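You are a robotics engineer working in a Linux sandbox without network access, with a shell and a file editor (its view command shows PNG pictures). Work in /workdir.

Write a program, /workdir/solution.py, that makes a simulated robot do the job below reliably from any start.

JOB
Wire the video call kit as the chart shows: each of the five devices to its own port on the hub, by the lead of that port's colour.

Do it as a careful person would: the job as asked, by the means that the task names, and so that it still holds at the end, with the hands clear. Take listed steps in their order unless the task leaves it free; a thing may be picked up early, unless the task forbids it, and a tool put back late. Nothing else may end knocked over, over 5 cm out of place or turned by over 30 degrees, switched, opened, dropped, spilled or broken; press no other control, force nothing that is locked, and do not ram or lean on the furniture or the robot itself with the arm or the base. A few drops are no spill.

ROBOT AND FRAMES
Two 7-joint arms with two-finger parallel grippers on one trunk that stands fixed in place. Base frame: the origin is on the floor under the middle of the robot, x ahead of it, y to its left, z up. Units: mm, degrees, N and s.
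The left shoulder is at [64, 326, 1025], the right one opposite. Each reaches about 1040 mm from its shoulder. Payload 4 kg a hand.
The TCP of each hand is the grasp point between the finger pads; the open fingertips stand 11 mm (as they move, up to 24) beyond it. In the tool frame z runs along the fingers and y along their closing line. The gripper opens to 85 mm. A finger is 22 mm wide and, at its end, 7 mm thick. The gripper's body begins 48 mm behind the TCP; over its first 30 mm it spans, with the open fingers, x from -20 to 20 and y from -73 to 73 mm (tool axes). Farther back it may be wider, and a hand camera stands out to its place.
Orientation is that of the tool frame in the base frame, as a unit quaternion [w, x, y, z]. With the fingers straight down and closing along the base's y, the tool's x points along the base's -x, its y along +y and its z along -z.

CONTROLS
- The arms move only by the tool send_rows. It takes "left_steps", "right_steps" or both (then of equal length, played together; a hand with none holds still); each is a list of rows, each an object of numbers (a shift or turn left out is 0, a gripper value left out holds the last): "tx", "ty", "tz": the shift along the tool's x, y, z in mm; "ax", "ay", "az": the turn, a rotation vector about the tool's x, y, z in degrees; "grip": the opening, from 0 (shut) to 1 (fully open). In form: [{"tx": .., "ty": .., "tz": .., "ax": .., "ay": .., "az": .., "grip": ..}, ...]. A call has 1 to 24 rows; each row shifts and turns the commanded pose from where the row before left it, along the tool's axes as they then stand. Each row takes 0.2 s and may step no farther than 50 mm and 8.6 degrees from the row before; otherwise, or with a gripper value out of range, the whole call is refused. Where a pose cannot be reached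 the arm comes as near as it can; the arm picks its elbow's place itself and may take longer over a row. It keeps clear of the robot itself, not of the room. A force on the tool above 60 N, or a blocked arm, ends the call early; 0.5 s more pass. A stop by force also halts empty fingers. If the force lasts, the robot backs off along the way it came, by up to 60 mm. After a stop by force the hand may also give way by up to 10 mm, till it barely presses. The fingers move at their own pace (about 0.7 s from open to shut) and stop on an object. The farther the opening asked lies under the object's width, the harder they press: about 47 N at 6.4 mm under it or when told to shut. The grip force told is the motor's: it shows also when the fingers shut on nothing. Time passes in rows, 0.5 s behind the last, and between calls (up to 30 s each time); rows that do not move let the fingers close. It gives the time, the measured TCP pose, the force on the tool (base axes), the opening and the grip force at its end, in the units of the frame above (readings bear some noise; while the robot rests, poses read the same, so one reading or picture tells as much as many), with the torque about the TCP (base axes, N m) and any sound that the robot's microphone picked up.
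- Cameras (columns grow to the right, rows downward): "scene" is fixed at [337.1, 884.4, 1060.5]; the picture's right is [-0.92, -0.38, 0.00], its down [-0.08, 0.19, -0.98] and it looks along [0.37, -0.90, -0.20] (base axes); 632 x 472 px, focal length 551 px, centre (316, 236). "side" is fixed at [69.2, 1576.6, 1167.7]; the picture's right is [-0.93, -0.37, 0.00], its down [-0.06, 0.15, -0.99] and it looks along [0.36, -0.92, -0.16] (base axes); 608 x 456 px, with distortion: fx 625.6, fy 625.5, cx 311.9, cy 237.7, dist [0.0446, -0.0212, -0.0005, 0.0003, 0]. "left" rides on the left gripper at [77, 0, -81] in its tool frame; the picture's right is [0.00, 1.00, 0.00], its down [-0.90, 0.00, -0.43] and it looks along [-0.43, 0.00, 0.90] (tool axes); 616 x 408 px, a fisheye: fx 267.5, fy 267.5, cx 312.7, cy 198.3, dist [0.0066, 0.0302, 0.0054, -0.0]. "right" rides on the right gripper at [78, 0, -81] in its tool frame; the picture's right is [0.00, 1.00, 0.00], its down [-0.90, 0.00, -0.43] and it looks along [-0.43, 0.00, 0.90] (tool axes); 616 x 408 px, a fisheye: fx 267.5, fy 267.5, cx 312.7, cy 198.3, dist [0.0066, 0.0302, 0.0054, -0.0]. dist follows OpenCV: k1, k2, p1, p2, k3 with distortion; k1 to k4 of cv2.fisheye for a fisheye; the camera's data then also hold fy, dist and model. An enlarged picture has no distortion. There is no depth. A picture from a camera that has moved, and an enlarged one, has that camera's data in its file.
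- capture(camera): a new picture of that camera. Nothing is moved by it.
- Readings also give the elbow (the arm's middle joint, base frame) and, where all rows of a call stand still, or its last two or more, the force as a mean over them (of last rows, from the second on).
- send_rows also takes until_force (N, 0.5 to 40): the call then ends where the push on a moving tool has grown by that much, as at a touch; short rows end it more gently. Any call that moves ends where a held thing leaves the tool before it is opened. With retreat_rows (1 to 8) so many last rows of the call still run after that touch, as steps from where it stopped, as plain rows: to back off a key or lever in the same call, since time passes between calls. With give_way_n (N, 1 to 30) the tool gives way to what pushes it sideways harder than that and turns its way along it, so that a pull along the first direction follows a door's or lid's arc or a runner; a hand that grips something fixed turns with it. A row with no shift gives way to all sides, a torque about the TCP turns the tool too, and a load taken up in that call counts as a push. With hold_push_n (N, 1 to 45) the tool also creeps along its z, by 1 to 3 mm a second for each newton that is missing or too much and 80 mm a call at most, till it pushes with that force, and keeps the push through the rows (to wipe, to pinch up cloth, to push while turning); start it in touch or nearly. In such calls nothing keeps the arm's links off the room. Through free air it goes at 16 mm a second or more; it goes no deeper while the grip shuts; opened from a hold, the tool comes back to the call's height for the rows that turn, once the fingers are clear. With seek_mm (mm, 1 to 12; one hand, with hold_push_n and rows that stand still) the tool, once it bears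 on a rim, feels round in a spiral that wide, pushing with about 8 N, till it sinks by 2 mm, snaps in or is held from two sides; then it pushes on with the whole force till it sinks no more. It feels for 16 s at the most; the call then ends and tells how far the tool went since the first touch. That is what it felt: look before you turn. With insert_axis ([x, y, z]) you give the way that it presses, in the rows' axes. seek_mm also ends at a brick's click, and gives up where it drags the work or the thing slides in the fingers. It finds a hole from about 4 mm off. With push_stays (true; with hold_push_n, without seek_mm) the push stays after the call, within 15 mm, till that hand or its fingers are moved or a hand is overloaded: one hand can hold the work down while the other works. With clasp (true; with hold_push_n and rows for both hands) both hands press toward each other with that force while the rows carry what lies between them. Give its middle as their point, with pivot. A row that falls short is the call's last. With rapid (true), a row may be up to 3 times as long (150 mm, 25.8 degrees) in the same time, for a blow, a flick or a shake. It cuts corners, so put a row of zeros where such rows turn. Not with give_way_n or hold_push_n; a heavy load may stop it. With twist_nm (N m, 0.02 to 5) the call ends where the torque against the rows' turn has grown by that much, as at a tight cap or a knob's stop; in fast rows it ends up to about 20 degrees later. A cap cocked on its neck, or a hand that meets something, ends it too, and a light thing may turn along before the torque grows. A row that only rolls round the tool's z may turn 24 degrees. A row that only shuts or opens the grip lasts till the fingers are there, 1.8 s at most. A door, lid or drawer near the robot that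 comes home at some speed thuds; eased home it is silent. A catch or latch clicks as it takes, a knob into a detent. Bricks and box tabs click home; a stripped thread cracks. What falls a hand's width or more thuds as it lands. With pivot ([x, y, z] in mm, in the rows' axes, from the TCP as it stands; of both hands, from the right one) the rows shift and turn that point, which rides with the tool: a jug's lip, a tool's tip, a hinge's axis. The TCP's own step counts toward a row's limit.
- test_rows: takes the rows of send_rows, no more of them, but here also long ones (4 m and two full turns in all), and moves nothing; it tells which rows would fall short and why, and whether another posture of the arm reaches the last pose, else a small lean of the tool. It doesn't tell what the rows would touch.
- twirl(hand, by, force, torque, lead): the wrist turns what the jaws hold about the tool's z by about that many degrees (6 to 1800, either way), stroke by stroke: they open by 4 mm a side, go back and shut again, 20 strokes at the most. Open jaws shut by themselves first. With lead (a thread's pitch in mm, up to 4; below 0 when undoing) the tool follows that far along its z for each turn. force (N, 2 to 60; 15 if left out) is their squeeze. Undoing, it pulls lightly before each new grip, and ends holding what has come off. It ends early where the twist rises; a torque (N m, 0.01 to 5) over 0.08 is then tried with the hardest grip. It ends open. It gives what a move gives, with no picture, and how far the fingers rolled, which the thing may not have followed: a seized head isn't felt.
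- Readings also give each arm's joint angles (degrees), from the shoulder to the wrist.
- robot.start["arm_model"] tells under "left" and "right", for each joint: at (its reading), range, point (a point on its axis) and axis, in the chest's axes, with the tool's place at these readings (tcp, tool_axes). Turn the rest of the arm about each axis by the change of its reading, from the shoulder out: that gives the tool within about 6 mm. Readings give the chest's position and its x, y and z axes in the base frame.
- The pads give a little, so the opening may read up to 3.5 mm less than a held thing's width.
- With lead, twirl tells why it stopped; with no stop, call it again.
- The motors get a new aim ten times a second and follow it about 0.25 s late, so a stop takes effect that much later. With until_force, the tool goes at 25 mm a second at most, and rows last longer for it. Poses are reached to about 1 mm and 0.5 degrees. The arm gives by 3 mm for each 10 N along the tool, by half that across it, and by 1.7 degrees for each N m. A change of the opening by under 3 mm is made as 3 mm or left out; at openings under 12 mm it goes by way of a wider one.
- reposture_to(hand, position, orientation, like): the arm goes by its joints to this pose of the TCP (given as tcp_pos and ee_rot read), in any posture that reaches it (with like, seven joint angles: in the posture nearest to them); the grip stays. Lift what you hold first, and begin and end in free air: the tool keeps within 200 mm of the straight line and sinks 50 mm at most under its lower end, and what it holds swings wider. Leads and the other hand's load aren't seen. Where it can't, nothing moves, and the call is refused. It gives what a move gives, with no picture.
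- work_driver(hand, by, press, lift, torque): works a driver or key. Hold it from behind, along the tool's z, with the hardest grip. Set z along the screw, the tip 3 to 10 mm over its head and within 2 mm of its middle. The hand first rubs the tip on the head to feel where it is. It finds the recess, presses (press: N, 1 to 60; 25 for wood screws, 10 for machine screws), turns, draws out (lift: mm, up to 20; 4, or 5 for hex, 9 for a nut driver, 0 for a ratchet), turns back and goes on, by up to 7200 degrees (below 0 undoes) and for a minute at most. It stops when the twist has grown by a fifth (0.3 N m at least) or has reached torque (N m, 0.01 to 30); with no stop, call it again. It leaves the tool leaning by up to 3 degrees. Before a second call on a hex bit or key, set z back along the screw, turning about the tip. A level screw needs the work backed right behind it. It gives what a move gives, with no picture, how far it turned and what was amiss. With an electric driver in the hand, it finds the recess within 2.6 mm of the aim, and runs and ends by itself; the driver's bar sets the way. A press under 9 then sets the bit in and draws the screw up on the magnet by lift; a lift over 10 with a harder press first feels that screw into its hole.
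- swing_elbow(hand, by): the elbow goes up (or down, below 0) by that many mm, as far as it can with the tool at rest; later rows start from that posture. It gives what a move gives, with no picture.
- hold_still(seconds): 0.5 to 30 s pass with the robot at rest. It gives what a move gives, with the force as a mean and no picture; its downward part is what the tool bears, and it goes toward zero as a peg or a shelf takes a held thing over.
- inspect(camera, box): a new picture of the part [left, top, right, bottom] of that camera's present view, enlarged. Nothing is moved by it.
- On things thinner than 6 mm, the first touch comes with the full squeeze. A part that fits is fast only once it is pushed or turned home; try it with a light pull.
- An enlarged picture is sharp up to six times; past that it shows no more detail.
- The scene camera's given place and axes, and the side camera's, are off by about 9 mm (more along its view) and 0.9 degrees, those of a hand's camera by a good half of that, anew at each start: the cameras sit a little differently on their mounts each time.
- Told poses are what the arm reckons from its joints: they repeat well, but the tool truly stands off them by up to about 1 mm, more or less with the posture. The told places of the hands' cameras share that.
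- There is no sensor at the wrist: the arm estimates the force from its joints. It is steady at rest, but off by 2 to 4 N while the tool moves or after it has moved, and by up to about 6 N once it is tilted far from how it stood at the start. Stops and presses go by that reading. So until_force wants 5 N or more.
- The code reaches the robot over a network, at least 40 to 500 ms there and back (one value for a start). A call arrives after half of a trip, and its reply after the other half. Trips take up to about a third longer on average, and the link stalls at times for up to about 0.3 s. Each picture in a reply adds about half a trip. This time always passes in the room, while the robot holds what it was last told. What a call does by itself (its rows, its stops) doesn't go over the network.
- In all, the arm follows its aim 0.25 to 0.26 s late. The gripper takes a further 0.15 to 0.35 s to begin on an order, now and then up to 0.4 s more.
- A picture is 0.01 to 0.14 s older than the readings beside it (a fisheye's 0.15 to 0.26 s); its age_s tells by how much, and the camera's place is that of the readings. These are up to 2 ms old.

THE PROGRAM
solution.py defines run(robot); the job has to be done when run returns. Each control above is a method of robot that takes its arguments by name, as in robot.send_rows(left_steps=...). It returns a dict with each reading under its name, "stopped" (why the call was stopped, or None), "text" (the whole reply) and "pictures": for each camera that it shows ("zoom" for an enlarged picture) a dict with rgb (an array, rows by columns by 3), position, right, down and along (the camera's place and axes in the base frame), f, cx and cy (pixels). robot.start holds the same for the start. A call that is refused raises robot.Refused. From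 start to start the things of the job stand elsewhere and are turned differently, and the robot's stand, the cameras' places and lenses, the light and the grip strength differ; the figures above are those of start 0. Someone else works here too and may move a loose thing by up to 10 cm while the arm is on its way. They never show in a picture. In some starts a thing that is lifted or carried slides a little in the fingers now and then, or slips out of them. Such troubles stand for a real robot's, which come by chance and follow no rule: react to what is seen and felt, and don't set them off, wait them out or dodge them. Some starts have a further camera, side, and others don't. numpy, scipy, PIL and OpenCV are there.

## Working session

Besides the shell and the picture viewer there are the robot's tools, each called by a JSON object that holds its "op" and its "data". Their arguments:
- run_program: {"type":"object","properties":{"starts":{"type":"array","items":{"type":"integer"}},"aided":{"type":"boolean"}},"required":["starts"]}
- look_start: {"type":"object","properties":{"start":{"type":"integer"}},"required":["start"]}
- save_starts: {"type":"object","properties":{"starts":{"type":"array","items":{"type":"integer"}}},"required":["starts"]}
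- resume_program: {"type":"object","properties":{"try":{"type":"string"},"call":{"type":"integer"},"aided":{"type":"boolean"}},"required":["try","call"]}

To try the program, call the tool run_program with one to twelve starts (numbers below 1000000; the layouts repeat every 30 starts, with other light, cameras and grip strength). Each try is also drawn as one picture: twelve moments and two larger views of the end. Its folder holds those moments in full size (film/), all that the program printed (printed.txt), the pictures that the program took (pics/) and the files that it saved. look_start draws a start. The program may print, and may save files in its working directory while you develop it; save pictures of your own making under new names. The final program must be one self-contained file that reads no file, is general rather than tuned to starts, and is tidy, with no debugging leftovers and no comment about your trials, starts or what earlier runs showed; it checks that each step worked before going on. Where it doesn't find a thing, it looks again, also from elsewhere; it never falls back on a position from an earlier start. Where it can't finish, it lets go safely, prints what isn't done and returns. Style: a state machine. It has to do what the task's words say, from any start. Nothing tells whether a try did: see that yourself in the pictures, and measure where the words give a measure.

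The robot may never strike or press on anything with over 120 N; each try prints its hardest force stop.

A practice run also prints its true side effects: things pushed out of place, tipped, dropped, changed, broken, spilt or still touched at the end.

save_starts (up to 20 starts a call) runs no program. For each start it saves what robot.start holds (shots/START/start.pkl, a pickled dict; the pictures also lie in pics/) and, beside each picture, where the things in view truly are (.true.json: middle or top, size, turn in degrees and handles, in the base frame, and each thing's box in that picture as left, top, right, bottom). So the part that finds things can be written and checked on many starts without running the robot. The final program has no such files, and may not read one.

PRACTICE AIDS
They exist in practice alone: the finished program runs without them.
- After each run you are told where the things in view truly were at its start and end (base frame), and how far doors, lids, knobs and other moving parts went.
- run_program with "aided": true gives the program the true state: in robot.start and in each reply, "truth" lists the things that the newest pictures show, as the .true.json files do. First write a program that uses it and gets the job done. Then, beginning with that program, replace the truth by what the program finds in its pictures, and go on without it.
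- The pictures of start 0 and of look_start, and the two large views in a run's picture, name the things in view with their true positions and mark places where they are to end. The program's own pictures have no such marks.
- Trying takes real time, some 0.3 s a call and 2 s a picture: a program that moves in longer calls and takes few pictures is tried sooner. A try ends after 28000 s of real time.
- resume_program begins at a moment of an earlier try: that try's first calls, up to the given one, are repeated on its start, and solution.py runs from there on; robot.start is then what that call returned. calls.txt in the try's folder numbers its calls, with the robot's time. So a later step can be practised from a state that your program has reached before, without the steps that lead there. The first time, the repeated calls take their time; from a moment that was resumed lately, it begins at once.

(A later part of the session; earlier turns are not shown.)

```bash
cd /workdir && wc -l src/*.py && cat src/p1_base.py
```

```text
    18 src/dev.py
   331 src/p1_base.py
   200 src/p2_kit.py
   297 src/p3_vision.py
   373 src/p4_plan.py
   469 src/p5_job.py
    72 src/x_collect.py
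    28 src/x_elbow.py
    13 src/x_film.py
    36 src/x_inject.py
    43 src/x_probe.py
    18 src/x_resume.py
    35 src/x_seek.py
    13 src/x_side.py
  1946 total
"""Wire a video call kit: every lead joins the two ports that bear its colour.

Lengths are in mm and angles in degrees, in the base frame. A plug's frame has its origin in the
middle of the body, x toward the nose and z up. The ports stand in a row and face the robot.
"""
from collections import Counter, namedtuple
from enum import Enum, auto
from functools import lru_cache, partial
from itertools import product

import cv2
import numpy as np
from scipy.optimize import least_squares
from scipy.spatial.transform import Rotation

Shape = namedtuple("Shape", "colour kind width height nose nose_width")
SHAPES = {shape.colour: shape for shape in (
    Shape("red", "round", 12, 12, 14, 3.5),
    Shape("green", "flat", 16, 14, 13, 11.7),
    Shape("blue", "flat", 17, 11, 9, 12),
    Shape("yellow", "flat", 16, 14, 13, 11.7),
    Shape("white", "flat", 21, 12, 9, 14),
)}
COLOURS = list(SHAPES)
BODY, RELIEF, CORD = 30.0, 10.0, 4.0   # lengths of a plug's body and strain relief; cord diameter
FRAME = np.array([30.0, 22.0])         # the coloured frame round a port
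PORT_HEIGHT = 41.8                     # of the ports over the table
KIT_HEIGHT = 135.0                     # of the tallest front among the devices
SLACK = 210.0                          # by which a cord is longer than the way between its ports
FULL_OPENING = 85.0
TIP = 24.0                             # nearly shut fingertips beyond the TCP
X, Y, Z = np.eye(3)


# ---------------------------------------------------------------- geometry

def unit(v):
    return v / (np.linalg.norm(v, axis=-1, keepdims=True) + 1e-12)


def turn(vector):
    """The rotation matrix of a rotation vector."""
    return Rotation.from_rotvec(vector, degrees=True).as_matrix()


def turn_between(a, b):
    """The rotation vector, in a's axes, that takes a to b."""
    return Rotation.from_matrix(a.T @ b).as_rotvec(degrees=True)


def wrap(angle):
    return (angle + 180) % 360 - 180


def heading(v):
    return np.degrees(np.arctan2(v[1], v[0]))


def tool_axes(yaw=0.0, tilt=0.0, lean=0.0):
    """Fingers down, camera behind them; tilted back toward the camera, leant to the right."""
    return turn(yaw * Z) @ turn(lean * X) @ turn(-tilt * Y) @ np.diag([-1.0, 1.0, -1.0])


def grid(*axes):
    return np.stack(np.meshgrid(*axes, indexing="ij"), -1).reshape(-1, len(axes))


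class View:
    """A camera's place and lens, with its picture if it has one."""

    def __init__(self, data):
        self.rgb = data.get("rgb")
        self.position = np.array(data["position"], float)
        u, _, v = np.linalg.svd(np.array([data["right"], data["down"], data["along"]], float).T)
        self.axes = u @ v
        self.focal = data["f"]
        self.centre = np.array([data["cx"], data["cy"]], float)
        self.fisheye = data["dist"] if data.get("model") == "fisheye" else None
        self.blind = []

    def placed(self, position, axes):
        view = object.__new__(View)
        view.__dict__.update(self.__dict__, position=position, axes=axes)
        return view

    def corrected(self, error):
        """This view, shifted and turned in its own axes by a mounting error."""
        return self.placed(self.position + self.axes @ error[:3], self.axes @ turn(error[3:]))

    def project(self, points):
        c = (points - self.position) @ self.axes
        if self.fisheye is None:
            return self.centre + self.focal * c[..., :2] / np.maximum(c[..., 2:], 1e-3)
        angle = np.arctan2(np.linalg.norm(c[..., :2], axis=-1, keepdims=True), c[..., 2:])
        radius = angle * np.polyval([*self.fisheye[::-1], 1], angle ** 2)
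        return self.centre + self.focal * radius * unit(c[..., :2])

    def sees(self, points, margin=0):
        pixels = self.project(points)
        return ((pixels > margin) & (pixels < np.array(self.rgb.shape[1::-1]) - margin)).all(-1)

    def silhouette(self, points):
        return cv2.convexHull(self.project(points).astype(np.float32))

    def within(self, silhouette, points, margin=0.0):
        return np.array([cv2.pointPolygonTest(silhouette, pixel, True) > -margin
                         for pixel in self.project(points).tolist()], bool)

    def sample(self, image, points):
        """The image's values at a two-dimensional array of points."""
        pixels = np.clip(self.project(points) - 0.5, -9, 9999).astype(np.float32)
        return cv2.remap(image, pixels, None, cv2.INTER_LINEAR)


# ---------------------------------------------------------------- arms

class Arm:
    """One arm with its gripper and camera. Rows continue from the aim, so the aim is tracked."""

    def __init__(self, robot, name, readings):
        self.robot, self.name, self.readings = robot, name, readings
        self.sounds = ""
        self.side = 1 if name == "left" else -1
        self.read_model(readings["arm_model"][name])
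        self.aim = self.pose
        position, axes = self.pose
        lens = View(readings["pictures"][name])
        self.mount = lens.placed(axes.T @ (lens.position - position), axes.T @ lens.axes)
        self.mount_error = np.zeros(6)

    def read_model(self, model):
        """Link lengths and joint senses, from the arm stretched out with all joints at zero."""
        chest = np.array(self.readings["chest axes"]).T
        origin = np.array(self.readings["chest position"])
        points = np.array([*model["point"], model["tcp"]]) @ chest.T + origin
        axes = unit(np.array([*model["axis"], *model["tool_axes"]]) @ chest.T)
        for i, angle in enumerate(model["at"]):
            back = turn(-angle * axes[i])
            points[i + 1:] = (points[i + 1:] - points[i]) @ back.T + points[i]
            axes[i + 1:] = axes[i + 1:] @ back.T
        self.shoulder = np.array([*points[0, :2], points[1, 2]])
        self.upper, self.fore, self.hand = np.diff(points[1::2, 2])
        self.sense = np.ones(7)
        self.sense[::2] = np.sign(axes[:7:2, 2])
        self.zero_axes = axes[7:].T
        self.limits = np.array(model["range"]) + [4, -4]

    @property
    def pose(self):
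        w, x, y, z = self.readings[self.name + "_ee_rot"]
        return (np.array(self.readings[self.name + "_tcp_pos"], float),
                Rotation.from_quat([x, y, z, w]).as_matrix())

    @property
    def joints(self):
        return np.array(self.readings[self.name + "_joint angles"])

    @property
    def flipped(self):
        return bool(self.joints[5] < 0)

    @property
    def force(self):
        return np.array(self.readings[self.name + "_ft_force"])

    @property
    def opening(self):
        return self.readings[self.name + "_grip_width"]

    def note(self, reply):
        self.readings = reply
        self.sounds += str(reply.get("heard", ""))

    def heard(self, sound):
        """Whether this sound came since it was last asked for."""
        came, self.sounds = sound in self.sounds, self.sounds.replace(sound, "")
        return came

    def spare_reach(self, position, axes):
        wrist = position - self.hand * axes[:, 2]
        return self.upper + self.fore - np.linalg.norm(wrist - self.shoulder)

    def posture(self, position, axes, flipped, swivels=(45, 60, 30, 75)):
        """Joint angles for a pose, elbow up and out; None if it is out of reach."""
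        if self.spare_reach(position, axes) < 8:
            return None
        wrist = position - self.hand * axes[:, 2] - self.shoulder
        distance, toward = np.linalg.norm(wrist), unit(wrist)
        along = (self.upper ** 2 - self.fore ** 2 + distance ** 2) / (2 * distance)
        up = unit(Z - toward[2] * toward) * np.sqrt(max(self.upper ** 2 - along ** 2, 0))
        for swivel in swivels:
            elbow = along * toward + turn(-self.side * swivel * toward) @ up
            frame, angles = np.eye(3), []
            for link in (elbow, wrist - elbow, axes[:, 2]):
                v = frame.T @ unit(link)
                angles += [heading(v), np.degrees(np.arccos(np.clip(v[2], -1, 1)))]
                frame = frame @ turn(angles[-2] * Z) @ turn(angles[-1] * Y)
            angles.append(heading((frame.T @ axes @ self.zero_axes.T)[:, 0]))
            if flipped:
                angles[4:] = angles[4] + 180, -angles[5], angles[6] + 180
            angles = wrap(np.array(angles) * self.sense)
            if (angles > self.limits[:, 0]).all() and (angles < self.limits[:, 1]).all():
                return angles
        return None

    def can_follow(self, poses, flipped):
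        """Whether the arm reaches all along these poses with its wrist this way round."""
        if any(self.spare_reach(*pose) < 12 for pose in poses):
            return False
        last = None
        for (position, axes), (goal, goal_axes) in zip(poses, poses[1:]):
            rotation = turn_between(axes, goal_axes)
            for share in np.linspace(0, 1, int(np.linalg.norm(rotation) / 25) + 2):
                angles = self.posture(position + share * (goal - position),
                                      axes @ turn(share * rotation), flipped)
                if angles is None or (last is not None and np.abs(angles - last).max() > 180):
                    return False
                last = angles
        return True

    def arrived(self, within=4.0):
        (position, axes), (aim, aim_axes) = self.pose, self.aim
        return (np.linalg.norm(position - aim) < within
                and np.linalg.norm(turn_between(axes, aim_axes)) < within)

    def jump(self, position, axes, flipped=None):
        """Go through free air by the joints; the wrist stays as it is unless told or forced."""
        for flip in ((self.flipped, not self.flipped) if flipped is None else (flipped,)):
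            like = self.posture(position, axes, flip)
            if like is None:
                continue
            x, y, z, w = Rotation.from_matrix(axes).as_quat().tolist()
            try:
                self.note(self.robot.reposture_to(
                    hand=self.name, position=position.tolist(), orientation=[w, x, y, z],
                    like=like.tolist()))
            except self.robot.Refused as refusal:
                log("refused", self.name, position, refusal)  #DEV
                continue
            self.aim = self.pose if self.readings["stopped"] else (position, axes)
            log_arm("jump", self)  #DEV
            return not self.readings["stopped"] and self.arrived()
        return False

    def send(self, rows, aims, **options):
        """Play rows that lead through these aims. False if they were stopped or fell short.

        A touch leaves the aim on the rows' line; any other stop leaves it where the tool is.
        """
        self.note(self.robot.send_rows(**{self.name + "_steps": rows}, **options))
        stopped = "out of reach" if "out of reach" in self.readings["text"] else self.readings["stopped"]
        if not stopped:
            self.aim = aims[-1]
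        elif "row's line" in stopped:
            line = [(a + share * (b - a), axes @ turn(share * turn_between(axes, next_axes)))
                    for (a, axes), (b, next_axes) in zip([self.aim, *aims], aims)
                    for share in np.linspace(0, 1, 20)]
            self.aim = min(line, key=lambda pose: np.linalg.norm(pose[0] - self.pose[0]))
        else:
            self.aim = self.pose
        log_arm("rows %d %s" % (len(rows), options or ""), self)  #DEV
        if stopped == "out of reach": log("SHORT", [l for l in self.readings["text"].splitlines() if "out of reach" in l])  #DEV
        return not stopped

    def move(self, *poses, step=40.0, opening=None, **options):
        """Move along straight lines through the poses. False if the move was stopped."""
        rows, aims = [], []
        position, axes = self.aim
        for goal, goal_axes in poses:
            shift, rotation = goal - position, turn_between(axes, goal_axes)
            count = int(max(np.linalg.norm(shift) / step, np.linalg.norm(rotation) / 8)) + 1
            for _ in range(count):
                values = (np.r_[axes.T @ shift, rotation] / count).tolist()
                rows.append(dict(zip(("tx", "ty", "tz", "ax", "ay", "az"), values)))
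                position, axes = position + shift / count, axes @ turn(rotation / count)
                aims.append((position, axes))
        if opening is not None:
            rows[0]["grip"] = float(opening / FULL_OPENING)
        return all(self.send(rows[first:first + 24], aims[first:first + 24], **options)
                   for first in range(0, len(rows), 24))

    def settle(self, pose, step=10.0):
        """Move to a pose in free air, and take out what the readings then show to be amiss."""
        self.move(pose, step=step)
        for _ in range(2):
            shift, rotation = pose[0] - self.pose[0], turn_between(self.pose[1], pose[1])
            if np.linalg.norm(shift) > 0.7 or np.linalg.norm(rotation) > 0.7:
                self.move((self.aim[0] + 0.8 * shift, self.aim[1] @ turn(0.8 * rotation)))

    def shift(self, by, **options):
        return self.move((self.aim[0] + by, self.aim[1]), **options)

    def grip(self, opening):
        self.send([{"grip": float(opening / FULL_OPENING)}], [self.aim])
        return self.opening

    def rest(self, seconds=0.5):
        self.note(self.robot.hold_still(seconds=seconds))

    def ease_shoulder(self):
        """Lower the elbow a little if the upper arm has rolled nearly to its stop."""
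        if abs(self.joints[2]) > self.limits[2, 1] - 3:
            self.note(self.robot.swing_elbow(hand=self.name, by=-15))
            self.aim = self.pose
            log_arm("swing", self)  #DEV

    def camera(self, position, axes):
        """The hand camera as it stands with the tool at this pose."""
        told = self.mount.placed(position + axes @ self.mount.position, axes @ self.mount.axes)
        return told.corrected(self.mount_error)

    def facing(self, target, axes, distance, pitch=0.0):
        """The TCP's place from which the camera sees the target so far ahead of its middle."""
        camera = self.camera(np.zeros(3), axes)
        return target - distance * camera.axes @ turn(-pitch * X)[:, 2] - camera.position

    def zoom(self, points):
        """An enlarged picture of the points, with the camera's place as told; None if unseen."""
        pixels = self.camera(*self.pose).project(points)
        size = self.mount.rgb.shape[1::-1]
        low, high = np.clip(pixels.min(0), 0, size), np.clip(pixels.max(0), 0, size)
        if min(high - low) < 12:
            return None
        box = [int(v) for v in (*low, *np.ceil(high))]
        reply = self.robot.inspect(camera=self.name, box=box)
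        keep(self, reply)  #DEV
        return View(reply["pictures"]["zoom"])

    def look(self, points):
        view = self.zoom(points)
        return view and view.corrected(self.mount_error)
```

```bash
cd /workdir && cat src/p5_job.py
```

```text
# ---------------------------------------------------------------- the job

class State(Enum):
    FIND_KIT = auto()
    CALIBRATE = auto()
    SURVEY = auto()
    CHOOSE = auto()
    LOOK = auto()
    GRASP = auto()
    UNPLUG = auto()
    CARRY = auto()
    AIM = auto()
    ENTER = auto()
    PRESS = auto()
    BACK_OFF = auto()
    RELEASE = auto()
    SET_DOWN = auto()
    LET_GO = auto()
    FINISH = auto()
    DONE = auto()


TRAVEL_HEIGHT = 1040.0
MOST_MOVES = 60
GIVE = 0.4       # by which the hand yields, unseen by its readings, at a light touch
SEARCH = [(0, 0, 0), (0, 0, 0), (0, 2.5, 4), (0, -2.5, -4), (2, 0, -6), (-2, 0, 6)]   # left, up, roll


class Job:
    """Each state is a method that does one step, checks it, and returns the next state."""

    def __init__(self, robot):
        self.arms = [Arm(robot, name, robot.start) for name in ("left", "right")]
        self.sightings, self.kit, self.bare = [], None, {}
        self.scene, self.plan = None, None
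        self.barred, self.tried = [], []    # what can't be taken in this scene; what was ever tried
        self.target, self.held, self.hole = None, None, None
        self.moves, self.tries, self.searches, self.failures = 0, 0, 0, Counter()

    def run(self, state=State.FIND_KIT):
        while state is not State.DONE:
            log("==", state.name); tag(state.name)  #DEV
            state = getattr(self, state.name.lower())()

    # ---- getting about

    def rise(self, arm):
        position, axes = arm.aim
        if position[2] < TRAVEL_HEIGHT - 60:
            clear = position - 90 * axes[:, 2]
            arm.move((clear, axes), (np.array([min(clear[0], 600), clear[1], TRAVEL_HEIGHT]), axes))

    def park(self, arm):
        position = np.array([450.0, 480 * arm.side, TRAVEL_HEIGHT])
        if np.linalg.norm(arm.aim[0] - position) > 20:
            self.rise(arm)
            arm.jump(position, tool_axes(0, 15), arm.side < 0) or arm.jump(position, tool_axes(0, 15))

    def take_turn(self, arm):
        """Only one arm is over the table at a time."""
        self.park(next(other for other in self.arms if other is not arm))

    def look_at(self, arm, points):
        """A picture of these points, with its colours told apart."""
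        view = arm.look(points)
        return view and paint(view, self.bare[arm])

    # ---- the kit

    def sight(self, arm, target, half, axes, distance, pitch=0.0):
        self.take_turn(arm)
        if arm.jump(arm.facing(target, axes, distance, pitch), axes, arm.side < 0):
            told = arm.zoom(target + grid([0], [-half, 0, half], [-45, 45]))
            self.sightings += find_frames(arm, told, target) if told else []

    def find_kit(self):
        """Look along the table for the ten ports, and again from elsewhere while one is missing."""
        self.park(self.arms[1])
        passes = [(700, 30, 0), (700, 45, 120), (780, 15, 0), (620, 30, 120), (780, 45, 60)]
        for x, tilt, offset in passes:
            for y in np.arange(640, -600, -220) - offset:
                target = self.kit.spot(0, y, PORT_HEIGHT) if self.kit else np.array([x, y, 780.0])
                self.sight(self.arms[int(y < 60)], target, 150, tool_axes(0, tilt), 350)
            if len(self.sightings) > 3:
                self.kit = Kit(self.arms, self.sightings)
                if self.kit.complete:
                    return State.CALIBRATE
        self.kit = None
        return State.FINISH

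    def calibrate(self):
        """See the hub from many sides, and the fingers, to learn how each camera sits."""
        ys = np.array([port.place[1] for port in self.kit.ports])
        pads = []
        for arm in self.arms[::-1]:
            hub = self.kit.spot(0, np.median(ys) + 20 * arm.side, PORT_HEIGHT)
            for yaw, tilt, lean, distance, pitch in ((0, 30, 0, 520, 0), (0, 10, -30, 280, 0),
                                                     (-40, 30, 0, 280, 0), (40, 30, 0, 280, 0),
                                                     (0, 15, 20, 280, 0), (0, 20, 0, 210, 15)):
                axes = tool_axes(yaw, tilt, lean * arm.side)
                self.sight(arm, hub, min(115, 0.35 * distance), axes, distance, pitch)
            self.rise(arm)
            arm.grip(FULL_OPENING)
            if arm.jump(self.kit.spot(150, hub[1] + 300 * arm.side, 260), tool_axes(), arm.side < 0):
                position, axes = arm.pose
                pads.append((arm, arm.pose, arm.opening,
                             arm.zoom(position + grid([11], [-58, 58], [-40, 35]) @ axes.T)))
            arm.grip(40)
        Kit(self.arms, self.sightings)
        self.kit = Kit(self.arms, self.sightings, [mark for pad in pads for mark in find_pads(*pad)])
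        dump("kit", dict(ports=[(p.colour, p.place) for p in self.kit.ports], axes=self.kit.axes))  #DEV
        return State.SURVEY if self.kit.complete else State.FINISH

    # ---- choosing

    def survey(self):
        """Picture the table from above and find the loose plugs."""
        kit, views = self.kit, []
        first, last = kit.ports[0].place[1], kit.ports[-1].place[1]
        stops = list(enumerate(np.linspace(first + 15, last + 60, 4)))
        if np.linalg.norm(self.arms[0].aim[0][:2] - [450, 480]) > 20:
            stops.reverse()
        for number, y in stops:
            arm, axes = self.arms[int(y < 0)], tool_axes(0, 5)
            self.take_turn(arm)
            self.rise(arm)
            eye = kit.spot(195 - 70 * ((number + self.searches) % 2), y + 25 * (self.searches % 3), 360)
            position = eye - arm.camera(np.zeros(3), axes).position
            if not any(arm.jump(position - nearer * X, axes) for nearer in (0, 35, 70)):
                continue
            for side in (-1, 1):
                view = arm.look(np.array([kit.spot(gap, y + side * way)
                                          for gap, way in product((-15, 125, 265), (-15, 290))]))
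                bare = table_colour(view, kit.spot(0, y) + grid(np.arange(-210, -15, 7), np.arange(-300, 300, 7), [0]))
                if bare is not None:
                    self.bare[arm] = bare
                if arm in self.bare:
                    views.append(paint(view, self.bare[arm]))
        low, high = kit.spot(260, first - 200)[:2], kit.spot(0, last + 260)[:2]
        self.check_seats(views)
        plugs = []
        for colour in COLOURS:
            seated = [port.plug for port in kit.pair(colour) if port.plug]
            if len(seated) < 2:
                found = find_plugs(views, colour, low, high, kit.table, seated)
                plugs += [plug for plug in found if kit.gap(plug.position) > 0][:2 - len(seated)]
        for plug in plugs: log("plug", plug.colour, plug.shape.kind, plug.position, "yaw %.0f pitch %.0f score %.2f" % (plug.yaw, plug.pitch, plug.score))  #DEV
        dump("scene", dict(plugs=[(tuple(p.shape), p.position, p.axes, p.score) for p in plugs], wired=[p.wired for p in kit.ports]))  #DEV
        self.scene, self.barred = Scene(kit, views, plugs), []
        return State.CHOOSE

    def check_seats(self, views):
        """A port stays wired while its plug is seen home, unless one was heard to come loose."""
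        wired = [port for port in self.kit.ports if port.wired]
        for port in self.kit.ports:
            seeing = [view for view in views if view.sees(self.kit.seat(port).position, 15)]
            if seeing:
                port.plug = plug_in(self.kit, port, seeing)
                port.wired &= port.plug is not None and self.kit.gap(port.plug.position) < BODY / 2 + 4
        if any([arm.heard("pop") for arm in self.arms]) and all(port.wired for port in wired):
            for port in self.kit.pair(self.plan.plug.colour):
                port.wired = False
        for port in self.kit.ports: (port in wired) != port.wired and log("UNWIRED", port.colour, port.place[1], port.plug and port.plug.position)  #DEV

    def choose(self):
        if all(port.wired for port in self.kit.ports) or self.moves >= MOST_MOVES:
            return State.FINISH
        if max(arm.readings["time"] for arm in self.arms) > 2800: return State.FINISH  #DEV
        options = Planner(self.scene, self.arms, self.barred, self.tried).plans(self.failures)
        for p in options[:4]: log("plan", p.kind, p.arm.name[0], p.plug.colour, p.plug.shape.kind, p.plug.position[:2].round(), "->", p.port and round(p.port.place[1]), [np.round(a[:2]) if np.ndim(a) else round(a) for a in p.route.args if isinstance(a, (np.ndarray, int, float))], "grip %.1f" % p.grip.cost, "cost %.1f" % p.cost)  #DEV
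        if not options:
            self.searches += 1
            return State.SURVEY if self.searches < 3 else State.FINISH
        self.plan, self.target = options[0], options[0].plug
        self.moves += 1
        return State.LOOK

    def give_up(self):
        """Count this move as failed, so that the planner turns to others in time."""
        self.failures[self.plan.plug.colour, self.plan.kind] += 1
        self.tried.append(self.target)
        return State.SURVEY

    # ---- taking a plug

    def look(self):
        """Look closely at the chosen plug from two places, and plan the grip anew."""
        _, _, arm, flipped, plug, grip, route, _ = self.plan
        self.take_turn(arm)
        self.rise(arm)
        above = grip.position - 110 * grip.axes[:, 2]
        across = grip.axes[:, 1] * -np.sign(grip.axes[:, 1] @ self.kit.inward)
        aside = above + 45 * Z + 110 * across
        if not arm.jump(aside + 100 * Z, grip.axes, flipped):
            self.barred.append(plug)
            return State.CHOOSE
        if self.plan.kind == "replug":
            arm.move((above, grip.axes), opening=grip.opening)
            return State.GRASP
        views = []
        for position in (aside, above):
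            arm.move((position, grip.axes), opening=grip.opening)
            views.append(self.look_at(arm, plug.position + grid([-55, 55], [-55, 55], [0])))
        seen = self.close_look(plug, views) if all(views) else None
        if seen is None:
            return self.give_up()
        if seen.shape != plug.shape:
            self.scene.plugs[self.scene.plugs.index(plug)] = seen
            return State.CHOOSE
        way = first_reachable(arm, Scene(self.kit, views, self.scene.plugs).grips(seen), route, [flipped])
        if way is None or way[0].cost > BLOCKED + 15 * self.failures[plug.colour, "pull"] + 30 * self.searches:
            log("barred", way and way[0].cost)  #DEV
            self.barred.append(plug)
            return State.CHOOSE
        self.plan = self.plan._replace(plug=seen, grip=way[0])
        log("grip", way[0].opening, way[0].held.position, "tilt %.0f lean %.0f" % tuple(np.degrees(np.arcsin(way[0].held.axes[2, :2]))), "cost %.1f" % way[0].cost)  #DEV
        return State.GRASP

    def close_look(self, plug, views):
        """The plug or piece of cord as these close pictures show it; None if it isn't there."""
        if plug.shape.kind == "cord":
            seen = cord_over(views, plug.colour, plug.position)
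            log('cord', seen and seen.position)  #DEV
            return seen and seen.nudged(np.array([0, 0, 0, 0, 0, 180 * (seen.axes[:, 0] @ plug.axes[:, 0] < 0)]))
        fits = [Plug(shape, plug.position, plug.axes).fit(views, (10, 10, 6, 10, 10, 20))
                for shape in lying(plug.colour)]
        seen = max(fits, key=likelihood)
        log("close", seen.shape.kind, seen.position, "yaw %.1f pitch %.1f roll %.1f" % (seen.yaw, seen.pitch, np.degrees(np.arcsin(seen.axes[2, 1]))), [np.round(f.scores, 2).tolist() for f in fits])  #DEV
        if seen.score < 0.5:
            return None
        level = self.kit.table + seen.shape.height / 2
        if abs(seen.position[2] - level) < 2.2 and abs(seen.pitch) < 5:
            flat = Plug(seen.shape, np.array([*seen.position[:2], level]), turn(seen.yaw * Z))
            flat = flat.fit(views, (3, 3, 0.05, 0.2, 0.1, 5), (2, 1.5))
            return flat if flat.score > seen.score - 0.15 else seen
        return seen

    def grasp(self):
        """Feel down to the table, shut the fingers, and check by width and by sight."""
        arm, plug, grip = self.plan.arm, self.plan.plug, self.plan.grip
        down = grip.axes[:, 2]
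        arm.move((grip.position - 70 * down, grip.axes), opening=grip.opening)
        arm.move((grip.position - 22 * down, grip.axes), step=15)
        on_table = lowest_tip(grip.position, grip.axes, grip.opening) < self.kit.table + 0.5
        touched = not arm.move((grip.position + 7 * on_table * down, grip.axes), step=2.5, until_force=6)
        short = (grip.position - arm.pose[0]) @ down
        log("touch", touched, "short %.1f" % short)  #DEV
        if short < 6:
            felt = lowest_tip(*arm.pose, grip.opening) - self.kit.table
            if touched and abs(felt) < 2.2 and abs(plug.pitch) < 0.5:
                plug = Plug(plug.shape, plug.position + felt * Z, plug.axes)
            arm.move((arm.aim[0] - touched * down, grip.axes))
            width = arm.grip(0)
            self.held = squared(plug.held(*arm.pose))
            if self.check_grip(width):
                self.tries = 0
                return State.UNPLUG if self.plan.kind == "replug" else State.CARRY
            arm.grip(grip.opening)
        arm.shift(-60 * down, step=15)
        return self.give_up()

    def check_grip(self, width):
        held = self.held
        log("width", width)  #DEV
        if held.shape.kind == "cord":
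            return self.holding() and width < CORD + 1.5
        shape = min(lying(held.colour), key=lambda shape: abs(width - shape.width))
        if not -1.5 < width - shape.width < 1.8:
            return False
        self.held = Plug(shape, held.position + (shape.height - held.shape.height) / 2 * held.axes[:, 2], held.axes)
        seen, _ = self.see_held((5, 3, 0.2, 4, 0.3, 3))
        self.held = seen or self.held
        return seen is not None

    def see_held(self, spread):
        """The plug as seen between the fingers (None if it isn't there), and the picture."""
        arm = self.plan.arm
        position, axes = arm.pose
        expected = self.held.carried(position, axes)
        view = self.look_at(arm, expected.at(grid([-32, 36 + standoff(self.held)], [-20, 20], [-8, 8])))
        view.blind = [view.silhouette(position + grid([-11, 11], side * (arm.opening / 2 + np.array([-0.5, 7])),
                                                      [-14, TIP]) @ axes.T) for side in (-1, 1)]
        seen = expected.fit([view], spread, (3, 2, 1.5, 1.5))
        slid = expected.fit([view], (6, 3, 4, 6, 15, 4))
        for name, p in (("held", seen), ("wide", slid)): log(name, p.colour, np.round(np.r_[(p.position - expected.position) @ expected.axes, turn_between(expected.axes, p.axes)], 1).tolist(), "tip", ((p.tip - expected.tip) @ expected.axes).round(1), "score %.2f" % p.score, "w", arm.opening)  #DEV
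        dump("held", dict(shape=tuple(seen.shape), position=expected.position, axes=expected.axes))  #DEV
        if slid.score > seen.score + 0.1:
            seen = slid
        return seen.held(position, axes) if seen.score > 0.5 else None, view

    def holding(self):
        return self.plan.arm.opening > max(self.held.shape.width - 4, 0.15)

    def unplug(self):
        """Draw the held plug straight out of its port."""
        arm, port = self.plan.arm, self.plan.port
        arm.shift(-(self.held.shape.nose + 32) * self.kit.inward, step=3)
        if not arm.arrived(8):
            return State.RELEASE
        port.wired &= not arm.heard("pop")
        if not self.holding():
            arm.grip(40)
            return self.give_up()
        self.plan = self.plan._replace(grip=self.plan.grip._replace(position=arm.aim[0]))
        return State.CARRY

    def carry(self):
        """Follow the route up to its last leg; the first is guarded, as a cord may catch."""
        plan, arm = self.plan, self.plan.arm
        if self.held.shape != plan.plug.shape:
            return State.SET_DOWN
        for number, leg in enumerate(plan.route(plan.grip._replace(held=self.held))[:-1]):
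            arrived = arm.move(*leg, step=14, **({} if number else {"until_force": 16}))
            if not self.holding():
                log("LOST")  #DEV
                arm.grip(40)
                return self.give_up()
            if not arrived or not arm.arrived():
                log("STOPPED", arm.readings["stopped"])  #DEV
                return State.SET_DOWN
        return State.AIM if plan.port else State.LET_GO

    # ---- plugging in

    def nose_at(self, point, rotation=(0, 0, 0)):
        """The tool's pose with the held plug's tip at this point, turned about it from straight."""
        position, axes = before(self.kit, point, self.held, 0)
        swing = turn(self.kit.axes @ rotation)
        return point + swing @ (position - point), swing @ axes

    def tip(self):
        return self.held.carried(*self.plan.arm.pose).tip

    def depth(self):
        return -self.kit.gap(self.tip())

    def aim(self):
        """Find the plug and the hole in one picture; a touch beside the hole tells the tip's distance."""
        arm, port, inward = self.plan.arm, self.plan.port, self.kit.inward
        arm.ease_shoulder()
        arm.move(self.nose_at(port.place - standoff(self.held) * inward), step=10)
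        pose = arm.pose
        seen, view = self.see_held((3, 3, 1, 4, 0.3, 3))
        if seen is None:
            return State.SET_DOWN
        hole = find_hole(view, port)
        self.held, self.hole = seen, port.place if hole is None else hole
        beside = self.hole + 7 * self.kit.axes[:, 1]
        arm.move(self.nose_at(beside - 12 * inward), step=10)
        arm.move(self.nose_at(beside + 24 * inward), step=1.5, until_force=7)
        short = self.depth() - GIVE
        arm.shift(-8 * inward, step=4)
        seen = self.held.carried(*pose)
        ray = seen.tip - view.position
        moved = Plug(seen.shape, seen.position - short * ray / (ray @ inward), seen.axes)
        gauged = moved.fit([view], (0.1, 1, 10, 3, 20, 2), (3, 2, 1.5, 1.5), (BODY / 2 + seen.shape.nose) * X)
        log("gauge", port.colour, "short %.1f" % short, "hole", None if hole is None else np.round(hole - port.place, 2).tolist(), "tip", (gauged.tip - seen.tip).round(1), "turn", turn_between(seen.axes, gauged.axes).round(1), "score %.2f" % gauged.score)  #DEV
        dump("gauged", dict(shape=tuple(seen.shape), position=gauged.position, axes=gauged.axes))  #DEV
        if abs(short) > 10:
            self.tries += 3
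            return State.BACK_OFF
        self.held = gauged.held(*pose)
        return State.ENTER

    def enter(self):
        """Bring the nose to the hole till it touches lightly."""
        arm, inward = self.plan.arm, self.kit.inward
        left, up, roll = SEARCH[self.tries]
        self.held = self.held.nudged(np.array([0, 0, 0, roll, 0, 0]))
        arm.settle(self.nose_at(self.hole + self.kit.axes @ [-4, left, up]), step=5)
        arm.heard("snap")
        arm.shift((self.held.shape.nose + 12) * inward, step=1.5, until_force=8)
        log("ENTER", self.held.colour, self.tries, "depth %.1f" % self.depth(), "off", np.round(self.tip() - self.hole, 1)[1:], arm.force)  #DEV
        return State.PRESS if self.depth() > -2 else State.BACK_OFF

    def press(self):
        """Push harder and harder till the plug snaps home, rocking it and keeping it straight."""
        arm, inward = self.plan.arm, self.kit.inward
        point, straighten, idle = self.tip(), np.zeros(3), arm.force @ inward + 2.5
        for number in range(14):
            if arm.heard("snap"):
                return State.RELEASE
            push, depth = idle - arm.force @ inward, self.depth()
            bearable = 15 if depth < 2 else 30 if depth < 5 else min(37 + 6 * self.tries, 48)
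            if (number > 1 and push > bearable) or depth > self.held.shape.nose + 8 or not self.holding():
                break
            point = point + (5 if push < 30 else 2.5) * inward
            rocking = [np.array([5, 0, 0]), np.array([0, 4, 0]), np.array([4, 0, 3])][number % 3] * (number > 0)
            arm.move(*(self.nose_at(point, straighten + share * rocking) for share in (1, 1, -1, -1, 0, 0)), step=8)
            askew = self.kit.axes.T @ arm.pose[1] @ turn_between(arm.pose[1], self.nose_at(point)[1])
            straighten = np.clip(straighten + askew, -6, 6)
            log("PRESS", self.held.colour, number, "depth %.1f" % self.depth(), "off", np.round(self.tip() - self.hole, 1)[1:], "askew", askew, arm.force, arm.sounds)  #DEV
        return State.BACK_OFF

    def back_off(self):
        """Ease the push, at which a plug may still snap home; else draw it out and try again."""
        arm = self.plan.arm
        arm.move(self.nose_at(self.tip() - 2 * self.kit.inward), step=4)
        if arm.heard("snap"):
            return State.RELEASE
        arm.shift(-(max(self.depth(), 0) + 8) * self.kit.inward, step=4)
        if arm.heard("pop"):
            arm.shift(-15 * self.kit.inward, step=4)
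        if not self.holding():
            return self.give_up()
        self.tries += 1
        return State.AIM if self.tries < len(SEARCH) else State.SET_DOWN

    def release(self):
        """Let go, draw back, and see that the plug sits against the face."""
        arm, port = self.plan.arm, self.plan.port
        arm.move(self.nose_at(self.tip() - 2 * self.kit.inward), step=4)
        arm.grip(self.held.shape.width + 9)
        arm.shift(-60 * arm.aim[1][:, 2], step=12)
        seat = self.kit.seat(port)
        view = self.look_at(arm, seat.at(grid([-35, 25], [-25, 25], [-12, 12])))
        port.plug = plug_in(self.kit, port, [view])
        port.wired = port.plug is not None
        log("SEAT", port.colour, port.plug and (np.round(port.plug.position - seat.position, 2).tolist(), "score %.2f" % port.plug.score))  #DEV
        self.searches = 0
        for kind in ("wire", "move", "pull"):
            del self.failures[port.colour, kind]
        return State.SURVEY

    # ---- putting down

    def set_down(self):
        """Take the held plug to a clear spot instead of where it was to go."""
        plan, arm = self.plan, self.plan.arm
        if not self.holding():
            return self.give_up()
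        position, axes = arm.aim
        here = Grip(position + (60 if position[2] > self.kit.table + 100 else 0) * axes[:, 2], axes, 0, self.held, 0)
        now = Plug(self.held.shape, self.held.carried(position, axes).position, plan.plug.axes)
        free = [port for port in self.kit.pair(now.colour) if not port.plug or port is plan.port]
        routes = Planner(self.scene, self.arms).layings(now, self.held, free, self.failures[now.colour, "move"])
        for _, route in routes:
            if first_reachable(arm, [here], route, [arm.flipped]):
                log("lay", route.args)  #DEV
                arm.move(*route(here)[0], step=14, until_force=14)
                break
        return State.LET_GO

    def let_go(self):
        """Feel down till the table bears the plug, open, and draw back."""
        arm = self.plan.arm
        height = self.held.carried(*arm.pose).position[2] - self.kit.table
        arm.shift(-(height + 4) * Z, step=3, until_force=6)
        arm.shift(Z)
        arm.grip(self.held.shape.width + 10)
        arm.shift(-60 * arm.aim[1][:, 2], step=12)
        return self.give_up()

    def finish(self):
        for arm in self.arms:
            self.park(arm)
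        if self.kit is None:
            print("Not done: the ten ports were not found, so nothing is wired.")
        for colour in COLOURS if self.kit else ():
            missing = sum(not port.wired for port in self.kit.pair(colour))
            if missing:
                print(f"Not done: {missing} of the {colour} lead's plugs are not in their ports.")
        return State.DONE


def run(robot):
    Job(robot).run()
```

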